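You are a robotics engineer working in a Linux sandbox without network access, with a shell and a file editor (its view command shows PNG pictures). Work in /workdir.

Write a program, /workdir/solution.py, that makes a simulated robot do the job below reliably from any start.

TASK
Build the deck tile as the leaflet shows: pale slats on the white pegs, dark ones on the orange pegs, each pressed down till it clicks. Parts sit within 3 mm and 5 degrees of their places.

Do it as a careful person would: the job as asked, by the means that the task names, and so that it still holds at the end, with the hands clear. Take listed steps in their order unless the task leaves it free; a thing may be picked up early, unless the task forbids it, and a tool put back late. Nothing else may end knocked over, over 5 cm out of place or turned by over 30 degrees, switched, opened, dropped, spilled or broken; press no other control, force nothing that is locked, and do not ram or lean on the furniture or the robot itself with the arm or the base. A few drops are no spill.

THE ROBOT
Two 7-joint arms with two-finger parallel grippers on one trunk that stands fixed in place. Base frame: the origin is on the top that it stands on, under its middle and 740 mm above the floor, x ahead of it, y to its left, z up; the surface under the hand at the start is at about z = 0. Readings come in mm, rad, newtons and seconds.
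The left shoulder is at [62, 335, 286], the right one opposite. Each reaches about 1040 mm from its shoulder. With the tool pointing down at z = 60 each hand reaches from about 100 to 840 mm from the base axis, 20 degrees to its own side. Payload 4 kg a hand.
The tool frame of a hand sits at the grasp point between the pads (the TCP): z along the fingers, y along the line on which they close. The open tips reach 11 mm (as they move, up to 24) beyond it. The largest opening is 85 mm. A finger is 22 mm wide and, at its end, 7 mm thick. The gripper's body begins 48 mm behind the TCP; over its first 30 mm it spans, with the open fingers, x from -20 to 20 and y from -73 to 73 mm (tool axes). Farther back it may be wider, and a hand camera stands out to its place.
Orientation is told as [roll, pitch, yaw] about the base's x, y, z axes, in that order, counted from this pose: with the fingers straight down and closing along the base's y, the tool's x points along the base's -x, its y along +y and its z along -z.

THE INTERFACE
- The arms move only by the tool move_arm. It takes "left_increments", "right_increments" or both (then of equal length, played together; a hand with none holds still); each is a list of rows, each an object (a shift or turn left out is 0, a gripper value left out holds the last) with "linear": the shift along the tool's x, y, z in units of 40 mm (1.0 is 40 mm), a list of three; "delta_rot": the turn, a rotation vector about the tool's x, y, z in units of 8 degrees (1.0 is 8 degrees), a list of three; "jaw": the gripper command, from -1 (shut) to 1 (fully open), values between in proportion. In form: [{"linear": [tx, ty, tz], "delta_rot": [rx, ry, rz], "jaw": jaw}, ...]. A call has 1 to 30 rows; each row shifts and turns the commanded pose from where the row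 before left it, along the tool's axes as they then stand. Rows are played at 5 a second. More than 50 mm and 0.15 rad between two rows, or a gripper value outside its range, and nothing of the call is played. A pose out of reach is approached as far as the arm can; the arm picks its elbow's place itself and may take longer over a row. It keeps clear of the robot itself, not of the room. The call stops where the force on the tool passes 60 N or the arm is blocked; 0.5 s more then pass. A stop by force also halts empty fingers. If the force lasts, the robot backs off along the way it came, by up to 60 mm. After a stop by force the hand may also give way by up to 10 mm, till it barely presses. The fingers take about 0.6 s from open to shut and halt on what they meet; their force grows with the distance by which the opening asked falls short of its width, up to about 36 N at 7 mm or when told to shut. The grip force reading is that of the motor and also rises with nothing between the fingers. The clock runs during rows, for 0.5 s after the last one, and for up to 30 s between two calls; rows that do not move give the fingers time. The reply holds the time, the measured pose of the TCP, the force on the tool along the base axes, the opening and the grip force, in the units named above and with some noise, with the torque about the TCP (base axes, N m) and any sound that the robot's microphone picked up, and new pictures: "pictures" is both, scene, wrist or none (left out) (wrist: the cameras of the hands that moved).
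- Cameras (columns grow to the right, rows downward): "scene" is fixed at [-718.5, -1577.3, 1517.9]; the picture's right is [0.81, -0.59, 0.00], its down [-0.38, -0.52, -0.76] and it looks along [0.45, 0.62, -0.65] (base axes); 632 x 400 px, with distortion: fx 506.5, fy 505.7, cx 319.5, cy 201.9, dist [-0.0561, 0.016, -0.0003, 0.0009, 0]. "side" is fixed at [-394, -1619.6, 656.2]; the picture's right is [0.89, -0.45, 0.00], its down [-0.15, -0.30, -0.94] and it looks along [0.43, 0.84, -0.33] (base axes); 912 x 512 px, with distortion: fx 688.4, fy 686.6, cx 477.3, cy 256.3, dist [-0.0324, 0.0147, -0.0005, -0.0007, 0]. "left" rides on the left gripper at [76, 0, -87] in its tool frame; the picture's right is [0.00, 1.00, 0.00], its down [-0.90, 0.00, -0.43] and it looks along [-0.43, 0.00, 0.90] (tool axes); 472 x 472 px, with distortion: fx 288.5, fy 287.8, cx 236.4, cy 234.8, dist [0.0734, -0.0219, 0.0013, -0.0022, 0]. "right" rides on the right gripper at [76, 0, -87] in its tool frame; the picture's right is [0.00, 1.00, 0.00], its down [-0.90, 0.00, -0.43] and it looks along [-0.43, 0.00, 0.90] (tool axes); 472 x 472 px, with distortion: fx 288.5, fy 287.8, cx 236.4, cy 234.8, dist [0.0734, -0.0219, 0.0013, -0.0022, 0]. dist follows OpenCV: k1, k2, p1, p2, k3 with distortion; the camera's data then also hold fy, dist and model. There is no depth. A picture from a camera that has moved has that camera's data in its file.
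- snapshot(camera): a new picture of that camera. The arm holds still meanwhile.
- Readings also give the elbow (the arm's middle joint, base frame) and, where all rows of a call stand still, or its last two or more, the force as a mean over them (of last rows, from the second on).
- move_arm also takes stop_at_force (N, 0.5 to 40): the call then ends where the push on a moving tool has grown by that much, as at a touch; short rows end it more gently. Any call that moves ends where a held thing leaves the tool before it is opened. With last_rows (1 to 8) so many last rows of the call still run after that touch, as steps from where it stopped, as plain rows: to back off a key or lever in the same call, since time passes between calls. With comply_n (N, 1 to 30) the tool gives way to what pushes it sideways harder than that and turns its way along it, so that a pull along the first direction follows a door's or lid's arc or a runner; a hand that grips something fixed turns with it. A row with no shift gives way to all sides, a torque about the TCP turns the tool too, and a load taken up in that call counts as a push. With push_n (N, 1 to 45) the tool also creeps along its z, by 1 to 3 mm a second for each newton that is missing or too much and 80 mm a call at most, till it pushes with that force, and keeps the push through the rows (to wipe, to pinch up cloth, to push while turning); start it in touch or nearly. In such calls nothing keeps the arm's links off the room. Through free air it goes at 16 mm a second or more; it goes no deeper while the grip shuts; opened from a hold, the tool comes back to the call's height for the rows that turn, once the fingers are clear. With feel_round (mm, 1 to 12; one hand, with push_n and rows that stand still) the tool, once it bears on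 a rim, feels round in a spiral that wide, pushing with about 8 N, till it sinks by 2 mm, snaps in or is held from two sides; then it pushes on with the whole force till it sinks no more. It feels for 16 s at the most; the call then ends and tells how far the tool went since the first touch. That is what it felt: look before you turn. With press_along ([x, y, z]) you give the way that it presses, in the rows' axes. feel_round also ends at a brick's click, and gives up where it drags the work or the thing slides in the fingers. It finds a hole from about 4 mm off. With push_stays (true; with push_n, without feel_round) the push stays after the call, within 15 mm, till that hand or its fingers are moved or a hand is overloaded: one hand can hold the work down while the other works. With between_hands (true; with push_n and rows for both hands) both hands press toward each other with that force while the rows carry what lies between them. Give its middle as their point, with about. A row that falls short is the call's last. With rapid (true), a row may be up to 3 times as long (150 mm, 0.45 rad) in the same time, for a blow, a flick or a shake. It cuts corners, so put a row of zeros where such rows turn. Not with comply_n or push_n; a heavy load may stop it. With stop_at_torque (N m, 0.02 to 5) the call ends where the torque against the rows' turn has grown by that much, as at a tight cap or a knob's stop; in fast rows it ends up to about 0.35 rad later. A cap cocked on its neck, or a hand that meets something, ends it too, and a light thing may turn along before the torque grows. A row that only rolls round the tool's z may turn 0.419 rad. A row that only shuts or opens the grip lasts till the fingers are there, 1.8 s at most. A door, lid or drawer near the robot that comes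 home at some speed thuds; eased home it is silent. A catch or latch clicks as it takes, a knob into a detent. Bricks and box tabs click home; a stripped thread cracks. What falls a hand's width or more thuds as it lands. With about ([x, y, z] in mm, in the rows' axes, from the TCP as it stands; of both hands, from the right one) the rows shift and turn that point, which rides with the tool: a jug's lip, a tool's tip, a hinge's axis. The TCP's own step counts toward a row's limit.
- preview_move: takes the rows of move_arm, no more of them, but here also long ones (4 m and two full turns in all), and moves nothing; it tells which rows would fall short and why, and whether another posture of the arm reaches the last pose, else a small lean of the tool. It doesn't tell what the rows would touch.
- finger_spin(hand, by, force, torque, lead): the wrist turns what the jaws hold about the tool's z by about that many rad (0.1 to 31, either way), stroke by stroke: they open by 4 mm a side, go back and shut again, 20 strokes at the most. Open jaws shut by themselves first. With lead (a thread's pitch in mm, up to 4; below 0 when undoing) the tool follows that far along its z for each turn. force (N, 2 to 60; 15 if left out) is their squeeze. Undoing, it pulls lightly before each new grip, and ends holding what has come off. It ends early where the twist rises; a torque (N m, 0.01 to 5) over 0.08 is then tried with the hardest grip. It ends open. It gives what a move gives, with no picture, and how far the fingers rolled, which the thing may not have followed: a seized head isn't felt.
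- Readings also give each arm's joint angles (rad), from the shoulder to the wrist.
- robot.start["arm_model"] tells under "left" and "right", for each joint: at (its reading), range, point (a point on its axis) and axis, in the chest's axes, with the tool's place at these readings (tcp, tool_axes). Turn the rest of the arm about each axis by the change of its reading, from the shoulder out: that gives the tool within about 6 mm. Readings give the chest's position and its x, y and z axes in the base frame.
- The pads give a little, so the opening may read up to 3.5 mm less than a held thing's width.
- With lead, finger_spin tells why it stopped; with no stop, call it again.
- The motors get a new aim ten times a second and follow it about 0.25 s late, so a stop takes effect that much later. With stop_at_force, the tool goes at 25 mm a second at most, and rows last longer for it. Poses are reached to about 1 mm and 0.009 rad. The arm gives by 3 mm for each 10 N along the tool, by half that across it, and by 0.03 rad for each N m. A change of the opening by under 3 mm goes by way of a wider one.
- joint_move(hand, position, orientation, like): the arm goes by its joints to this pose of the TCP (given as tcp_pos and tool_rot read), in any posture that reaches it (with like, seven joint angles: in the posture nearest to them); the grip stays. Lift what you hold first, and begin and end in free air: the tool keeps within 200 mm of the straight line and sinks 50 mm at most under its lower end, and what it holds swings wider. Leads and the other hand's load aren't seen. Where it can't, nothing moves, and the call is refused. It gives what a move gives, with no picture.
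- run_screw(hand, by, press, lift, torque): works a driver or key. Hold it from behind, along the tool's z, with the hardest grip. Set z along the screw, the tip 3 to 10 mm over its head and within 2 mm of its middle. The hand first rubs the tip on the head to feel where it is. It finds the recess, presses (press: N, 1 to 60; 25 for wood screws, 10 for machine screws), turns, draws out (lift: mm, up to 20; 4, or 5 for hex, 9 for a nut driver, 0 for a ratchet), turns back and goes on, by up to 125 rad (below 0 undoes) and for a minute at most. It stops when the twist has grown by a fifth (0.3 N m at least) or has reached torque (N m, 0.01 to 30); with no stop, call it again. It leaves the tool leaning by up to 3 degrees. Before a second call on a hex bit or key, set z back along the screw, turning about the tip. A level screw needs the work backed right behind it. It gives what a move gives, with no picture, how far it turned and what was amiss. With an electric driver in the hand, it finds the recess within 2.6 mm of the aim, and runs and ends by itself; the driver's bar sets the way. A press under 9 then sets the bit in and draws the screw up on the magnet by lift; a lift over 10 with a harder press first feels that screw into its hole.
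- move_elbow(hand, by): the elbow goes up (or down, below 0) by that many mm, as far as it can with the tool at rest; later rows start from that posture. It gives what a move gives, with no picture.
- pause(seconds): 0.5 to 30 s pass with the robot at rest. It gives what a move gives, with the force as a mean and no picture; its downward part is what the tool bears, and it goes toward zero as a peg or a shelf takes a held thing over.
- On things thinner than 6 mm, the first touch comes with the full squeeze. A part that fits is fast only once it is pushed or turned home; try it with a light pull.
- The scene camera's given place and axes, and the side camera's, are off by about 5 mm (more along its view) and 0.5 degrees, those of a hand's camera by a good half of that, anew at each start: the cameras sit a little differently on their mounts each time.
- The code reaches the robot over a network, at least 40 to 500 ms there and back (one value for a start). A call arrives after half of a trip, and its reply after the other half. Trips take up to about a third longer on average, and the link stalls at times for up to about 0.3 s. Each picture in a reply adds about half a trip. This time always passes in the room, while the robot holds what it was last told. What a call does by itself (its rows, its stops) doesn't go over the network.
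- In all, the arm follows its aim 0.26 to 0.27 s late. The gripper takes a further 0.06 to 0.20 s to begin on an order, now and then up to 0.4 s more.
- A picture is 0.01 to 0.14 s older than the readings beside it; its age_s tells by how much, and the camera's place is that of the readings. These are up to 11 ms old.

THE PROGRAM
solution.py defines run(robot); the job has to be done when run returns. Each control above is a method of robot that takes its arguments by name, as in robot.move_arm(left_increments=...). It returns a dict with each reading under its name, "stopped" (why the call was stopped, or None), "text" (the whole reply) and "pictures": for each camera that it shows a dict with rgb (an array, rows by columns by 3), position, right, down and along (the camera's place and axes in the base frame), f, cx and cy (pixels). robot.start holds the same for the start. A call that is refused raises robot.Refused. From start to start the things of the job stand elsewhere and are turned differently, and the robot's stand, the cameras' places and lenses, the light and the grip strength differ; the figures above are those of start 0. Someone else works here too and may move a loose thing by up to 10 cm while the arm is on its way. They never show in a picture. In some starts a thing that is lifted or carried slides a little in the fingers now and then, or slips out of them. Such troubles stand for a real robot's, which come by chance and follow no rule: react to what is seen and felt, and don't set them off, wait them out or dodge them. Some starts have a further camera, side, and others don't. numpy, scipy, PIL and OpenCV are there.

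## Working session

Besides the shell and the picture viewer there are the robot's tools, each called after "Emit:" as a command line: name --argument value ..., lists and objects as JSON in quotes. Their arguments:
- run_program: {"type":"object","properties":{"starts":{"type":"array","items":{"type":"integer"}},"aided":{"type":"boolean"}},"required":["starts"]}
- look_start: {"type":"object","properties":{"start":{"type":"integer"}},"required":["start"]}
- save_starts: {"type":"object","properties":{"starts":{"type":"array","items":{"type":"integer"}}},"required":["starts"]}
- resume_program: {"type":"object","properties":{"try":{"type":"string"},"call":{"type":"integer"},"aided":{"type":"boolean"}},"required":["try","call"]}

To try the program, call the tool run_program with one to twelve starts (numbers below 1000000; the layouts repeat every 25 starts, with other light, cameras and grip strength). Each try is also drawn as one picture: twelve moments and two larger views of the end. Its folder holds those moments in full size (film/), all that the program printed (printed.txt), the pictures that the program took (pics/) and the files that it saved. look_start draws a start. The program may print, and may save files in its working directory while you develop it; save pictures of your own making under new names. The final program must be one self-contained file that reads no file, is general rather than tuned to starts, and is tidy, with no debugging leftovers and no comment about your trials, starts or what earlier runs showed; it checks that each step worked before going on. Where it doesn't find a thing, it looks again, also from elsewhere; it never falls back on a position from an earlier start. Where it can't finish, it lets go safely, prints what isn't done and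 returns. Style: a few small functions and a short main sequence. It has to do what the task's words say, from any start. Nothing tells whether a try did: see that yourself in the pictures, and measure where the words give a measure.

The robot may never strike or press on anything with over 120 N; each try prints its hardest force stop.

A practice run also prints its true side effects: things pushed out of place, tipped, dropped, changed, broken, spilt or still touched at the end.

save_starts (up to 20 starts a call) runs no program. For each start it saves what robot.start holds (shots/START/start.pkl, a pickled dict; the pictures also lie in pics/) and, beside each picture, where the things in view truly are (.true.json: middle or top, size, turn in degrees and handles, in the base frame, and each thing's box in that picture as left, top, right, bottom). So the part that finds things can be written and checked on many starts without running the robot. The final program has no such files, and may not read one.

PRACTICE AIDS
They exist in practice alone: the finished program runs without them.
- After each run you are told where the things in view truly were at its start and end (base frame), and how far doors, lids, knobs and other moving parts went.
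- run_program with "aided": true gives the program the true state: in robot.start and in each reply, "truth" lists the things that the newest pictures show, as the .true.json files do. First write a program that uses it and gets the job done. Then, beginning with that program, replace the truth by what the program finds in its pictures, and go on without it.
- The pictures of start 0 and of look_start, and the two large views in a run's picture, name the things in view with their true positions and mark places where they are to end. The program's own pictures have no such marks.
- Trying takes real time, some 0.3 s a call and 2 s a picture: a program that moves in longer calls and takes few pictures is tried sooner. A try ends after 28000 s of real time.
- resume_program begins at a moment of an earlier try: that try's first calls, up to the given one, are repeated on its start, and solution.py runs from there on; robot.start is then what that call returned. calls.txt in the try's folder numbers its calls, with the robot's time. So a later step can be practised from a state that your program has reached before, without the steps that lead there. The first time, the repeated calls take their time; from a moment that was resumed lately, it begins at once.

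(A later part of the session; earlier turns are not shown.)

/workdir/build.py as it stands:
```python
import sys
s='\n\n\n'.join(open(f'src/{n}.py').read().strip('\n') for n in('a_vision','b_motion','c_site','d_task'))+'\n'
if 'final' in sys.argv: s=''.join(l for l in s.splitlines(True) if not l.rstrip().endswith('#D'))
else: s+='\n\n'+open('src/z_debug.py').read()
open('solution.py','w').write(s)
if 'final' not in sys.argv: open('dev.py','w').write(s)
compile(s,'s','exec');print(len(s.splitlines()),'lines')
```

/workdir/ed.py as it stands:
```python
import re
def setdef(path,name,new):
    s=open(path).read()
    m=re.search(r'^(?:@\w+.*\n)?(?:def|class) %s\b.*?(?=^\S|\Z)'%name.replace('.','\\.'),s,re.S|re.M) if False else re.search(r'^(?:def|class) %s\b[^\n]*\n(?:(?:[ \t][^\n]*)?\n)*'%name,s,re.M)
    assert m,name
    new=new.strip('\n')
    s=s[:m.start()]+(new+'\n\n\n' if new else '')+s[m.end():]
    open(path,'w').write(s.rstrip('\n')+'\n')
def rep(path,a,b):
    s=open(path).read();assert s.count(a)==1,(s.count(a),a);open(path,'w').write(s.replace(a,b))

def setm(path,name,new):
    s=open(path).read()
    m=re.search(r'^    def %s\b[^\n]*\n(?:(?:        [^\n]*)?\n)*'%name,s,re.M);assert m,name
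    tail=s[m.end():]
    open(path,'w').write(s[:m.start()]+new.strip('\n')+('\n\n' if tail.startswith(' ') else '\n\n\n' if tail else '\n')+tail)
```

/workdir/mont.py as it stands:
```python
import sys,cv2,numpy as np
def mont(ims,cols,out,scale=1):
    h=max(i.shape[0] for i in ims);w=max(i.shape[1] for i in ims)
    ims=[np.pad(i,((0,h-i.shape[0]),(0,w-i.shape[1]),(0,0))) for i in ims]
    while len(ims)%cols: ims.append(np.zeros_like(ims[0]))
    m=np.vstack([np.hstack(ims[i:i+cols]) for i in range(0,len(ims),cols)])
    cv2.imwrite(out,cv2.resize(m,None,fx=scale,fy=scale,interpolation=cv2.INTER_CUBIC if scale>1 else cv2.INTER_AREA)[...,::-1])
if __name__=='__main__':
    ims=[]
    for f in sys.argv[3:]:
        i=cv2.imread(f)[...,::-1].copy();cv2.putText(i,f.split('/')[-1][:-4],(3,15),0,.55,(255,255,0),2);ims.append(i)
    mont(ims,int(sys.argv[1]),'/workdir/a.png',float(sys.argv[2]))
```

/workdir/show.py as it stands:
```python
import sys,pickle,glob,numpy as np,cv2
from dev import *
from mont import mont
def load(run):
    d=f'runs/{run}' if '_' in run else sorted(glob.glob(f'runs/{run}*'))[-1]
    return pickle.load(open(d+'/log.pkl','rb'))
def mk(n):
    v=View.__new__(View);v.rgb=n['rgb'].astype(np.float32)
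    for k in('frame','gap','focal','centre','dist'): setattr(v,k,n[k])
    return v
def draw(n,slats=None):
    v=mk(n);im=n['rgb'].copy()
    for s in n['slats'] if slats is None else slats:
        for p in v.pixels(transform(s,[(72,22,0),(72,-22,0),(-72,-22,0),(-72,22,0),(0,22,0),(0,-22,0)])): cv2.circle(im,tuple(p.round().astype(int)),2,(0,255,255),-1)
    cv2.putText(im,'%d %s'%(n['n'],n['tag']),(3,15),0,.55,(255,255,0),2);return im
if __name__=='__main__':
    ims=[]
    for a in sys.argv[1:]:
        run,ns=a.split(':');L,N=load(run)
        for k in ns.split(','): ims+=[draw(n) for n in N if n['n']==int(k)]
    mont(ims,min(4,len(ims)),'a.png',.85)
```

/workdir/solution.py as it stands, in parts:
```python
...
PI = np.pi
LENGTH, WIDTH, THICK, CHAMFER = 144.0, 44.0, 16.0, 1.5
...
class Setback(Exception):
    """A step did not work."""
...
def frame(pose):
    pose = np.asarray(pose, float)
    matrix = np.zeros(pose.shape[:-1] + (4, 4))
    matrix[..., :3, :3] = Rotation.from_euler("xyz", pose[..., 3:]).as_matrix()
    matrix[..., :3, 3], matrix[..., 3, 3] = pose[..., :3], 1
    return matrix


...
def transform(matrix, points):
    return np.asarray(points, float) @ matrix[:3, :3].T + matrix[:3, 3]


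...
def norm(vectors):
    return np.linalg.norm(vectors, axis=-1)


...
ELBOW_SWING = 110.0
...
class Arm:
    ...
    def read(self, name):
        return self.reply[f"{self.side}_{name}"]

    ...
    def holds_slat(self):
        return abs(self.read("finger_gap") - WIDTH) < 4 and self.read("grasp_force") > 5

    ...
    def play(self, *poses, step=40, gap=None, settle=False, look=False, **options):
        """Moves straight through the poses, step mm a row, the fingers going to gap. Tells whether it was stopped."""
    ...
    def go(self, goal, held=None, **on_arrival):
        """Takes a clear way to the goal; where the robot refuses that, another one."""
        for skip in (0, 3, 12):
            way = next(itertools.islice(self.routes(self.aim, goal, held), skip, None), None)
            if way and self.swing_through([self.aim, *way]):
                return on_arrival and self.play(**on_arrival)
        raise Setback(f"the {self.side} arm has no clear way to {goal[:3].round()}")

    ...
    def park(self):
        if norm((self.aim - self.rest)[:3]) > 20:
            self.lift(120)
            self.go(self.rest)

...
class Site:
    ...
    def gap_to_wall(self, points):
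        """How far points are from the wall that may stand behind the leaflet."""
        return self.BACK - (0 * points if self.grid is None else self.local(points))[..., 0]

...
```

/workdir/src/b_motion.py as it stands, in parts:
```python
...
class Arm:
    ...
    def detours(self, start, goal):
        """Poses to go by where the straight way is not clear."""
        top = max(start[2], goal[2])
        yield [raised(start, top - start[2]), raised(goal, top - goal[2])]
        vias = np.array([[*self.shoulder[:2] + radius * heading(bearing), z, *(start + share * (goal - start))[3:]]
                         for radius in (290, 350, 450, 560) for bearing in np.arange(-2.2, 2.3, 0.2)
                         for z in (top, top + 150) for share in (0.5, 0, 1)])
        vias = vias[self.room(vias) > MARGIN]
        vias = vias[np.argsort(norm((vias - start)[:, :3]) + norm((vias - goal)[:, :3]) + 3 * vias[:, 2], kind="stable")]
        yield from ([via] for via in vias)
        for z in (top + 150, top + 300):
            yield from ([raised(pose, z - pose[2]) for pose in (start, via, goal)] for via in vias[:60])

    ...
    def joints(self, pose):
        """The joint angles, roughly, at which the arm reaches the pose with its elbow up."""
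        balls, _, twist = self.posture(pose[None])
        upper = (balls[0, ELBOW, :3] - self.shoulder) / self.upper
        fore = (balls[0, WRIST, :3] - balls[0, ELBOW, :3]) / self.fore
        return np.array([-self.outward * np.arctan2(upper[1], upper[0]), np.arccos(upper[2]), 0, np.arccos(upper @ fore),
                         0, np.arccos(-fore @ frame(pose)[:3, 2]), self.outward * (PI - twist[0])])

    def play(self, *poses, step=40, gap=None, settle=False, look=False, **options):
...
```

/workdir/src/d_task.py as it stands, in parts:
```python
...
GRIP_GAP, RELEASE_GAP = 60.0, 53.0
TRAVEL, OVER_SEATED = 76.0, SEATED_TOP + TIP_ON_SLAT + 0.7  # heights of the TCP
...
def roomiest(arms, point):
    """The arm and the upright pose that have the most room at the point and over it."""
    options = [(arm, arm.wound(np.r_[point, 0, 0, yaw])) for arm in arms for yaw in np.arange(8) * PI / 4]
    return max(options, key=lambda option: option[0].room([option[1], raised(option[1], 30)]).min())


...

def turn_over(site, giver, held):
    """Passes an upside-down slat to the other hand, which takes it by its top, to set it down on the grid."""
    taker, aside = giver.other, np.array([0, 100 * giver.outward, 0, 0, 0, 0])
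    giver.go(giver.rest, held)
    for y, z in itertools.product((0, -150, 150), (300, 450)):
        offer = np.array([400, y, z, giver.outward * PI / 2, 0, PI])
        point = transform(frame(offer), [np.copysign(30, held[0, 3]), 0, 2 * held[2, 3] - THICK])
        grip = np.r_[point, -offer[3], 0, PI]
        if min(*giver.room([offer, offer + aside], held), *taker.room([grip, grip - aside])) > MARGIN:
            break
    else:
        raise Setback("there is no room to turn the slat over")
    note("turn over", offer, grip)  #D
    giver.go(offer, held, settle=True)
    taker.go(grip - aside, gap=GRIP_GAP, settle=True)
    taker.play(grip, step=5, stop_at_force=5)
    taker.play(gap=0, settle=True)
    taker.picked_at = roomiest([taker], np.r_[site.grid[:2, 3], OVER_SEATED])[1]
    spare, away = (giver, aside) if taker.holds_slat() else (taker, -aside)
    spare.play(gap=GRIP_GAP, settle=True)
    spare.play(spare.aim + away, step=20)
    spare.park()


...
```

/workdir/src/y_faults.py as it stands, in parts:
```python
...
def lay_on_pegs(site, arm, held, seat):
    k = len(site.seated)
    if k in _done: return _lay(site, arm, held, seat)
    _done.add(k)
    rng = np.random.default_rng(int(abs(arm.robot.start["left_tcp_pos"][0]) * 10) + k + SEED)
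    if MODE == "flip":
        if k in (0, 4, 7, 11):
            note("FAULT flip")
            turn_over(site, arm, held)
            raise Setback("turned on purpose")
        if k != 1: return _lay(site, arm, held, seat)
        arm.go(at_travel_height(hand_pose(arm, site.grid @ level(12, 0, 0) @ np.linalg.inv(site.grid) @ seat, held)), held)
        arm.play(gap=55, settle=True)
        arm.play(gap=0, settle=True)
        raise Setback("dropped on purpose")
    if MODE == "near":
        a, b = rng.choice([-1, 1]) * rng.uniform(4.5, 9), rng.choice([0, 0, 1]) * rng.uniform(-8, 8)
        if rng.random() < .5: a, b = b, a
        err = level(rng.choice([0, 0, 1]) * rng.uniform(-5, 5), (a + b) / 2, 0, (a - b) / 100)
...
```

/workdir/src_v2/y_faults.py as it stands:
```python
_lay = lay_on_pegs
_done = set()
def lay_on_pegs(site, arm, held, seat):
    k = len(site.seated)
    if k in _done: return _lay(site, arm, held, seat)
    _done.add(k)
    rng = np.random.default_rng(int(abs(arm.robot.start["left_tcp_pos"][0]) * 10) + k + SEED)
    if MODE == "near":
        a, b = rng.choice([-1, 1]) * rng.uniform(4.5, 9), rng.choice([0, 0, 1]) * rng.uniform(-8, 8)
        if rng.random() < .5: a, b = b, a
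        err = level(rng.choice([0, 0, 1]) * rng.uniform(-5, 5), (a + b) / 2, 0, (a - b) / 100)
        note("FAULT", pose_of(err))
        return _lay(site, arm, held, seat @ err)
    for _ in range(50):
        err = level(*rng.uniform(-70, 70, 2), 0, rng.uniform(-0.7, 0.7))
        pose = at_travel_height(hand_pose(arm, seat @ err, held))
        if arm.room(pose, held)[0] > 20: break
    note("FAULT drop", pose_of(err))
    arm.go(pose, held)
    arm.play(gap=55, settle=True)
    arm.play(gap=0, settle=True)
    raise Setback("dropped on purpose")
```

```bash
cd /workdir && cat > t18.py <<'E'
from show import *
np.set_printoptions(suppress=True,linewidth=200,precision=2)
for run,a,b in(('018_start16',53,75),('018_start8',45,52)):
    L,N=load(run)
    for n,k,args,r in L:
        if a<=n<=b and k=='joint_move':
            h=args['hand'];print(n,h[0],np.round(args['position']),np.array(args['like']),np.array(r[h+'_joint angles']),np.round(r[h+'_elbow']))
E
python3 t18.py; python3 show.py 018_start8:121 018_start2:199
```

```text
53 l [381. 601. 400.] [-0.7   0.25  0.    1.26  0.    1.62 -0.  ] [-0.68  0.26  0.04  1.26 -0.01  1.62  0.01] [141. 404. 692.]
54 l [382. 533. 400.] [-0.86  0.21  0.    1.39  0.    1.66  0.33] [-1.03  0.22 -0.21  1.39 -0.33  1.65  0.29] [102. 411. 696.]
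55 l [383. 466. 400.] [-0.94  0.28  0.    1.52  0.    1.8   0.6 ] [-1.28  0.32 -0.46  1.51 -0.56  1.72  0.49] [ 91. 457. 686.]
56 l [387. 350. 375.] [-0.8   0.23  0.    1.83  0.    1.68  0.7 ] [-1.27  0.28 -0.59  1.82 -0.72  1.57  0.58] [ 88. 443. 693.]
57 l [391. 233. 350.] [-0.58  0.27  0.    2.08  0.    1.56  0.86] [-1.25  0.41 -0.87  2.06 -0.88  1.29  0.68] [101. 487. 673.]
58 l [396. 117. 325.] [-0.28  0.44  0.    2.23  0.    1.48  1.11] [-1.02  0.73 -1.07  2.21 -1.08  0.87  0.86] [197. 569. 602.]
59 l [432.  76. 325.] [-0.14  0.48  0.    2.15  0.    1.43  1.05] [-0.85  0.78 -1.07  2.12 -1.15  0.78  0.85] [244. 554. 589.]
60 l [450. -72. 325.] [ 0.27  0.52  0.    2.06  0.    1.22 -2.13] [-0.53  1.22 -1.54  2.03  0.24  0.03 -0.54] [392. 540. 433.]
61 l [400.   0. 300.] [ 0.06  0.7   0.    2.22  0.    1.56 -1.79] [-0.74  1.6  -1.6   2.19  0.37  0.13 -0.36] [366. 620. 280.]
63 r [ 382. -533.  400.] [-0.86  0.21  0.    1.39  0.    1.66  0.33] [-1.03  0.22 -0.22  1.39 -0.33  1.65  0.29] [ 102. -408.  696.]
64 r [ 383. -466.  400.] [-0.94  0.28  0.    1.52  0.    1.8   0.6 ] [-1.27  0.32 -0.45  1.5  -0.55  1.72  0.48] [  93. -452.  686.]
65 r [ 378. -356.  367.] [-0.84  0.29  0.    1.85  0.    1.72  0.79] [-1.35  0.37 -0.67  1.83 -0.69  1.57  0.63] [  85. -474.  680.]
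66 r [ 374. -245.  333.] [-0.65  0.42  0.    2.11  0.    1.64  1.05] [-1.19  0.54 -0.74  2.09 -0.86  1.35  0.83] [ 131. -529.  649.]
67 r [ 370. -135.  300.] [-0.35  0.7   0.    2.25  0.    1.64  1.39] [-0.97  0.96 -0.91  2.23 -1.02  1.01  1.09] [ 246. -618.  531.]
73 l [394. 222. 333.] [-0.56  0.42  0.    2.1   0.    1.6   1.02] [-1.16  0.58 -0.83  2.08 -0.89  1.25  0.79] [143. 542. 641.]
74 l [388. 344. 367.] [-0.8   0.28  0.    1.85  0.    1.7   0.77] [-1.27  0.35 -0.61  1.84 -0.73  1.55  0.63] [ 91. 466. 682.]
75 l [383. 466. 400.] [-0.94  0.28  0.    1.52  0.    1.8   0.6 ] [-1.31  0.32 -0.5   1.51 -0.54  1.72  0.47] [ 90. 456. 687.]
45 l [333. 177. 184.] [0.51 0.18 0.   2.1  0.   0.86 0.93] [ 0.51  0.18  0.01  2.1  -0.01  0.86  0.94] [130. 297. 698.]
46 l [417. 209. 292.] [0.33 0.19 0.   1.7  0.   1.25 0.87] [ 0.34  0.19  0.02  1.7  -0.01  1.26  0.87] [138. 310. 697.]
47 l [501. 240. 400.] [0.2  0.33 0.   1.16 0.   1.65 0.74] [ 0.19  0.33 -0.01  1.16  0.    1.65  0.74] [195. 308. 685.]
48 l [472. 246. 400.] [0.2  0.25 0.   1.26 0.   1.62 0.  ] [ 0.2   0.25  0.    1.27 -0.    1.62  0.01] [166. 314. 692.]
49 l [448. 114. 367.] [0.15 0.25 0.   1.51 0.   1.4  0.08] [-0.17  0.28 -0.43  1.49 -0.41  1.35 -0.02] [173. 353. 691.]
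50 l [424. -18. 333.] [0.21 0.35 0.   1.89 0.   1.16 0.55] [-0.21  0.38 -0.59  1.7  -0.73  1.07  0.18] [207. 370. 677.]
51 l [384.  46. 274.] [0.29 0.39 0.   1.68 0.   1.3  0.5 ] [ 0.01  0.42 -0.4   1.68 -0.5   1.22  0.37] [230. 334. 672.]
52 l [339.  79. 208.] [0.43 0.4  0.   1.8  0.   1.18 0.69] [ 0.22  0.41 -0.28  1.79 -0.3   1.15  0.59] [226. 302. 670.]
```

View /workdir/a.png

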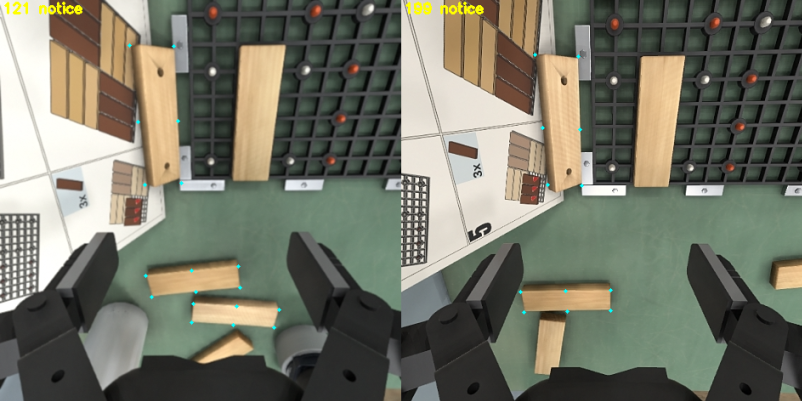

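```bash
cd /workdir && python3 - <<'E'
from ed import *
setdef('src/d_task.py','turn_over','''
def turn_over(site, giver, held):
    """Passes an upside-down slat to the other hand, which takes it by its top, to set it down on the grid.

    The hands face each other for this, with the elbows swung far out."""
    taker, aside = giver.other, np.array([0, 120 * giver.outward, 0, 0, 0, 0])
    offer = np.array([400, 18 * giver.outward, 300, giver.outward * PI / 2, 0, PI])
    grip = np.r_[transform(frame(offer), [np.copysign(30, held[0, 3]), 0, 2 * held[2, 3] - THICK]), -offer[3], 0, PI]
    elbows = [arm.shoulder + [200, arm.outward * arm.upper, 0] for arm in (giver, taker)]
    if site.gap_to_wall(elbows).min() < ELBOW_SWING:
        raise Setback("the slat lies upside down, and there is no room to turn it over")
    giver.go(giver.rest, held)
    giver.go(offer + aside, held)
    taker.go(grip - aside, gap=GRIP_GAP, settle=True)
    giver.play(offer, step=20, settle=True)
    taker.play(grip, step=5, stop_at_force=5)
    taker.play(gap=0, settle=True)
    taker.picked_at = roomiest([taker], np.r_[site.grid[:2, 3], OVER_SEATED])[1]
    spare, away = (giver, aside) if taker.holds_slat() else (taker, -aside)
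    spare.play(gap=GRIP_GAP, settle=True)
    spare.play(spare.aim + away, step=20)
    spare.park()
''')
rep('src/y_faults.py','        if k != 1: return','        if True: return')
rep('src/y_faults.py','(0, 4, 7, 11)','(2, 10)')
E
python3 build.py && (echo 'MODE, SEED = "flip", 0'; cat src/y_faults.py) >> solution.py
```

```text
1233 lines
```

Emit:
run_program --starts '[3,20,7]' --aided true

```text
start 3: the program ran to its end; ended at 1227 s after 602 calls; force stops 0; side effects: none; picture: runs/019_start3/film.png
truly, at the start (base frame, mm): pale tile slat middle [282.0, 25.0, 8.0], turned 14.0 degrees; pale tile slat middle [138.0, 194.0, 8.0], turned 57.0 degrees; pale tile slat middle [297.0, 298.0, 8.0], turned -17.0 degrees; pale tile slat middle [443.0, 50.0, 8.0], turned -1.0 degrees; pale tile slat middle [474.0, 146.0, 8.0], turned -15.0 degrees; pale tile slat middle [498.0, 296.0, 8.0], turned -64.0 degrees; dark tile slat middle [241.0, -418.0, 8.0], turned -89.0 degrees; dark tile slat middle [239.0, -489.0, 8.0], turned -82.0 degrees; dark tile slat middle [129.0, -576.0, 8.0], turned 80.0 degrees; dark tile slat middle [427.0, -417.0, 8.0], turned -100.0 degrees; dark tile slat middle [470.0, -495.0, 8.0], turned -86.0 degrees; dark tile slat middle [363.0, -655.0, 8.0], turned -2.0 degrees; tile grid middle [350.0, -185.0, 9.0], turned -90.0 degrees; leaflet middle [629.0, -176.0, 133.0], turned -90.0 degrees
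truly, at the end (base frame, mm): pale tile slat middle [475.0, -110.0, 17.0], turned 90.0 degrees; pale tile slat middle [325.0, -261.0, 17.0], turned 90.0 degrees; pale tile slat middle [225.0, -261.0, 17.0], turned -90.0 degrees; pale tile slat middle [425.0, -110.0, 17.0], turned 90.0 degrees; pale tile slat middle [375.0, -110.0, 17.0], turned 90.0 degrees; pale tile slat middle [275.0, -261.0, 17.0], turned -90.0 degrees; dark tile slat middle [275.0, -161.0, 17.0], turned -90.0 degrees; dark tile slat middle [275.0, -111.0, 17.0], turned -90.0 degrees; dark tile slat middle [275.0, -61.0, 17.0], turned 90.0 degrees; dark tile slat middle [425.0, -260.0, 17.0], turned -90.0 degrees; dark tile slat middle [425.0, -310.0, 17.0], turned -90.0 degrees; dark tile slat middle [425.0, -210.0, 17.0], turned -90.0 degrees

start 20: the program ran to its end; ended at 1299 s after 680 calls; force stops 0; side effects: none; picture: runs/019_start20/film.png
truly, at the start (base frame, mm): pale tile slat middle [275.0, 449.0, 8.0], turned -8.0 degrees; pale tile slat middle [283.0, 531.0, 8.0], turned 0.0 degrees; pale tile slat middle [131.0, 611.0, 8.0], turned -121.0 degrees; pale tile slat middle [444.0, 460.0, 8.0], turned 1.0 degrees; pale tile slat middle [472.0, 539.0, 8.0], turned 7.0 degrees; pale tile slat middle [350.0, 691.0, 8.0], turned -149.0 degrees; dark tile slat middle [247.0, -9.0, 8.0], turned -90.0 degrees; dark tile slat middle [255.0, -87.0, 8.0], turned -82.0 degrees; dark tile slat middle [94.0, -160.0, 8.0], turned 171.0 degrees; dark tile slat middle [431.0, -14.0, 8.0], turned -106.0 degrees; dark tile slat middle [525.0, -112.0, 8.0], turned -79.0 degrees; dark tile slat middle [485.0, -237.0, 8.0], turned 63.0 degrees; tile grid middle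 [350.0, 215.0, 9.0], turned -90.0 degrees; leaflet middle [635.0, 201.0, 133.0], turned -90.0 degrees
truly, at the end (base frame, mm): pale tile slat middle [274.0, 140.0, 17.0], turned -90.0 degrees; pale tile slat middle [374.0, 290.0, 17.0], turned 90.0 degrees; pale tile slat middle [324.0, 140.0, 17.0], turned -90.0 degrees; pale tile slat middle [424.0, 290.0, 17.0], turned 90.0 degrees; pale tile slat middle [474.0, 290.0, 17.0], turned 90.0 degrees; pale tile slat middle [224.0, 140.0, 17.0], turned -90.0 degrees; dark tile slat middle [424.0, 90.0, 17.0], turned -90.0 degrees; dark tile slat middle [424.0, 190.0, 17.0], turned -90.0 degrees; dark tile slat middle [274.0, 340.0, 17.0], turned 90.0 degrees; dark tile slat middle [424.0, 140.0, 17.0], turned -90.0 degrees; dark tile slat middle [274.0, 290.0, 17.0], turned -90.0 degrees; dark tile slat middle [274.0, 240.0, 17.0], turned 90.0 degrees; long side slat middle [378.0, -775.0, 31.0], turned -90.0 degrees; long side slat middle [326.0, -775.0, 31.0], turned -90.0 degrees; long side slat middle [274.0, -775.0, 31.0], turned -90.0 degrees; handle bar middle [460.0, -775.0, 9.0], turned -89.0 degrees

start 7: the program ran to its end; ended at 1365 s after 701 calls; force stops 0; side effects: none; picture: runs/019_start7/film.png
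truly, at the start (base frame, mm): pale tile slat middle [242.0, 342.0, 8.0], turned 6.0 degrees; pale tile slat middle [237.0, 465.0, 8.0], turned 8.0 degrees; pale tile slat middle [179.0, 573.0, 8.0], turned 177.0 degrees; pale tile slat middle [440.0, 337.0, 8.0], turned -5.0 degrees; pale tile slat middle [388.0, 624.0, 8.0], turned -141.0 degrees; pale tile slat middle [478.0, 469.0, 8.0], turned 168.0 degrees; dark tile slat middle [270.0, -129.0, 8.0], turned -82.0 degrees; dark tile slat middle [57.0, -186.0, 8.0], turned -72.0 degrees; dark tile slat middle [286.0, -351.0, 8.0], turned 119.0 degrees; dark tile slat middle [437.0, -100.0, 8.0], turned -87.0 degrees; dark tile slat middle [505.0, -191.0, 8.0], turned -92.0 degrees; dark tile slat middle [577.0, -296.0, 8.0], turned -52.0 degrees; tile grid middle [350.0, 115.0, 9.0], turned -90.0 degrees; leaflet middle [631.0, 100.0, 133.0], turned -89.0 degrees
truly, at the end (base frame, mm): pale tile slat middle [374.0, 191.0, 17.0], turned 90.0 degrees; pale tile slat middle [324.0, 41.0, 17.0], turned 90.0 degrees; pale tile slat middle [224.0, 41.0, 17.0], turned 90.0 degrees; pale tile slat middle [424.0, 191.0, 17.0], turned -90.0 degrees; pale tile slat middle [274.0, 41.0, 17.0], turned -90.0 degrees; pale tile slat middle [474.0, 191.0, 17.0], turned 90.0 degrees; dark tile slat middle [424.0, -9.0, 17.0], turned -90.0 degrees; dark tile slat middle [274.0, 191.0, 17.0], turned -90.0 degrees; dark tile slat middle [274.0, 241.0, 17.0], turned -90.0 degrees; dark tile slat middle [424.0, 41.0, 17.0], turned -90.0 degrees; dark tile slat middle [424.0, 91.0, 17.0], turned -90.0 degrees; dark tile slat middle [274.0, 141.0, 17.0], turned -90.0 degrees
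```

```bash
cd /workdir && for s in 3 20 7; do echo == $s; grep -v '^$' runs/019_start$s/printed.txt | grep -E '^(Slat|Done|Not|Try|Search|With|CRASH|cpu|The)|HEARD|STOPPED|REFUSED' | cut -c1-110 | uniq -c | head -16; done; cp -r src src_v3; python3 build.py final; awk 'length>120{print FILENAME": "FNR": "length}' solution.py; python3 -m pyflakes solution.py 2>&1 | head -3; python3 - <<'E'
import re,ast,collections
s=open('solution.py').read();t=ast.parse(s)
c=collections.Counter(re.findall(r'\w+',s))
names=[n.name for n in ast.walk(t) if isinstance(n,(ast.FunctionDef,ast.ClassDef))]+[n.id for n in ast.walk(t) if isinstance(n,ast.Name) and isinstance(n.ctx,ast.Store)]
print('unused',{n for n in names if c[n]<2}); print('note' , re.findall(r'.*\bnote\(.*',s))
print(sorted([(n.end_lineno-n.lineno+1,n.name) for n in ast.walk(t) if isinstance(n,ast.FunctionDef)])[-6:])
E
```

```text
== 3
      1 Slat 3: turned on purpose.
      1 Slat 3: the slat lay upside down.
      1 Slat 11: turned on purpose.
      1 Slat 11: the slat lay upside down.
      1 Done: all 12 slats are clicked home.
      1 cpu 40
== 20
      1 #48 122s STOPPED stopped (left hand): the held thing left the tool; the commanded pose is now the measured one
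      1 Slat 1: the slat slipped out of the fingers.
      1 Slat 3: turned on purpose.
      1 Slat 3: the slat lay upside down.
      1 #219 461s STOPPED stopped in row 4 (left hand): the held thing left the tool; the commanded pose is now the me
      1 Slat 3: the slat slipped out of the fingers.
      1 #397 768s STOPPED stopped (left hand): the held thing left the tool; the commanded pose is now the measured on
      1 Slat 9: the slat slipped out of the fingers.
      1 Slat 11: turned on purpose.
      1 Slat 11: the slat lay upside down.
      1 Done: all 12 slats are clicked home.
      1 cpu 51
== 7
      1 Slat 3: turned on purpose.
      1 Slat 3: the slat lay upside down.
      1 #222 466s STOPPED stopped (left hand): the held thing left the tool; the commanded pose is now the measured on
      1 Slat 3: the slat slipped out of the fingers.
      1 Slat 11: turned on purpose.
      1 #527 1038s HEARD thud 
      1 #527 1038s STOPPED stopped (right hand): the held thing left the tool; the commanded pose is now the measured 
      1 Slat 11: the slat slipped out of the fingers.
      1 #541 1064s HEARD thud 
      1 #541 1064s STOPPED stopped (right hand): the held thing left the tool; the commanded pose is now the measured 
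      1 Slat 11: the slat slipped out of the fingers.
      1 Slat 11: the slat lay upside down.
      1 #669 1310s STOPPED stopped in row 3 (right hand): the held thing left the tool; the commanded pose is now the 
      1 Slat 12: the slat slipped out of the fingers.
      1 Done: all 12 slats are clicked home.
      1 cpu 40
1183 lines
solution.py: 452: 121
solution.py: 469: 121
python3.13: No module named pyflakes
unused {'run'}
note []
[(21, 'fit_slat'), (21, 'lay_on_pegs'), (21, 'turn_over'), (22, 'posture'), (22, 'spot_slats'), (29, 'trace_edge')]
```

```bash
cd /workdir && python3 - <<'E'
from ed import *
rep('src/b_motion.py','''        vias = vias[np.argsort(norm((vias - start)[:, :3]) + norm((vias - goal)[:, :3]) + 3 * vias[:, 2], kind="stable")]
''','''        costs = norm((vias - start)[:, :3]) + norm((vias - goal)[:, :3]) + 3 * vias[:, 2]
        vias = vias[np.argsort(costs, kind="stable")]
''')
rep('src/b_motion.py','''        return np.array([-self.outward * np.arctan2(upper[1], upper[0]), np.arccos(upper[2]), 0, np.arccos(upper @ fore),
                         0, np.arccos(-fore @ frame(pose)[:3, 2]), self.outward * (PI - twist[0])])
''','''        shoulder, elbow, wrist = np.arccos([upper[2], upper @ fore, -fore @ frame(pose)[:3, 2]])
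        bearing = np.arctan2(upper[1], upper[0])
        return np.array([-self.outward * bearing, shoulder, 0, elbow, 0, wrist, self.outward * (PI - twist[0])])
''')
E
python3 build.py && python3 build.py final; awk 'length>120' solution.py; grep -n '#' solution.py | cut -c1-150
```

```text
1235 lines
1185 lines
23:# The slats' places in the grid frame, three to each of the leaflet's steps, in its order.
38:# ---------------------------------------------------------------- geometry
96:# ---------------------------------------------------------------- seeing
313:# ---------------------------------------------------------------- moving
324:TRUST = np.array([0.35, 0.35, 0.7, 0.15, 0.15, 0.15])  # the share of a settled pose's error that is corrected
328:WRIST, ELBOW = len(HAND), len(HAND) + 5  # where these are among an arm's balls
541:# ---------------------------------------------------------------- the workplace
543:ANY_TOP = (THICK, 28.0, SEATED_TOP + THICK)  # the heights at which a fallen slat is looked for
560:        self.failed = []  # hand poses that came to nothing
561:        self.doubts, self.pops = [], []  # points that need a new look, and a new press
784:# ---------------------------------------------------------------- handling slats
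786:TIP_SHUT, TIP_ON_SLAT = 24.0, 22.0  # how far the fingertips reach beyond the TCP
788:TRAVEL, OVER_SEATED = 76.0, SEATED_TOP + TIP_ON_SLAT + 0.7  # heights of the TCP
790:# The ways in which a slat may lie in the hand frame, the best first.
793:PRESSES = ((0, 12), (-40, 18), (40, 18), (0, 30))  # where along the slat, and how hard
794:OTHER_SIDES = (0, PI / 2, PI)  # turns of the hand from one look to the next
```

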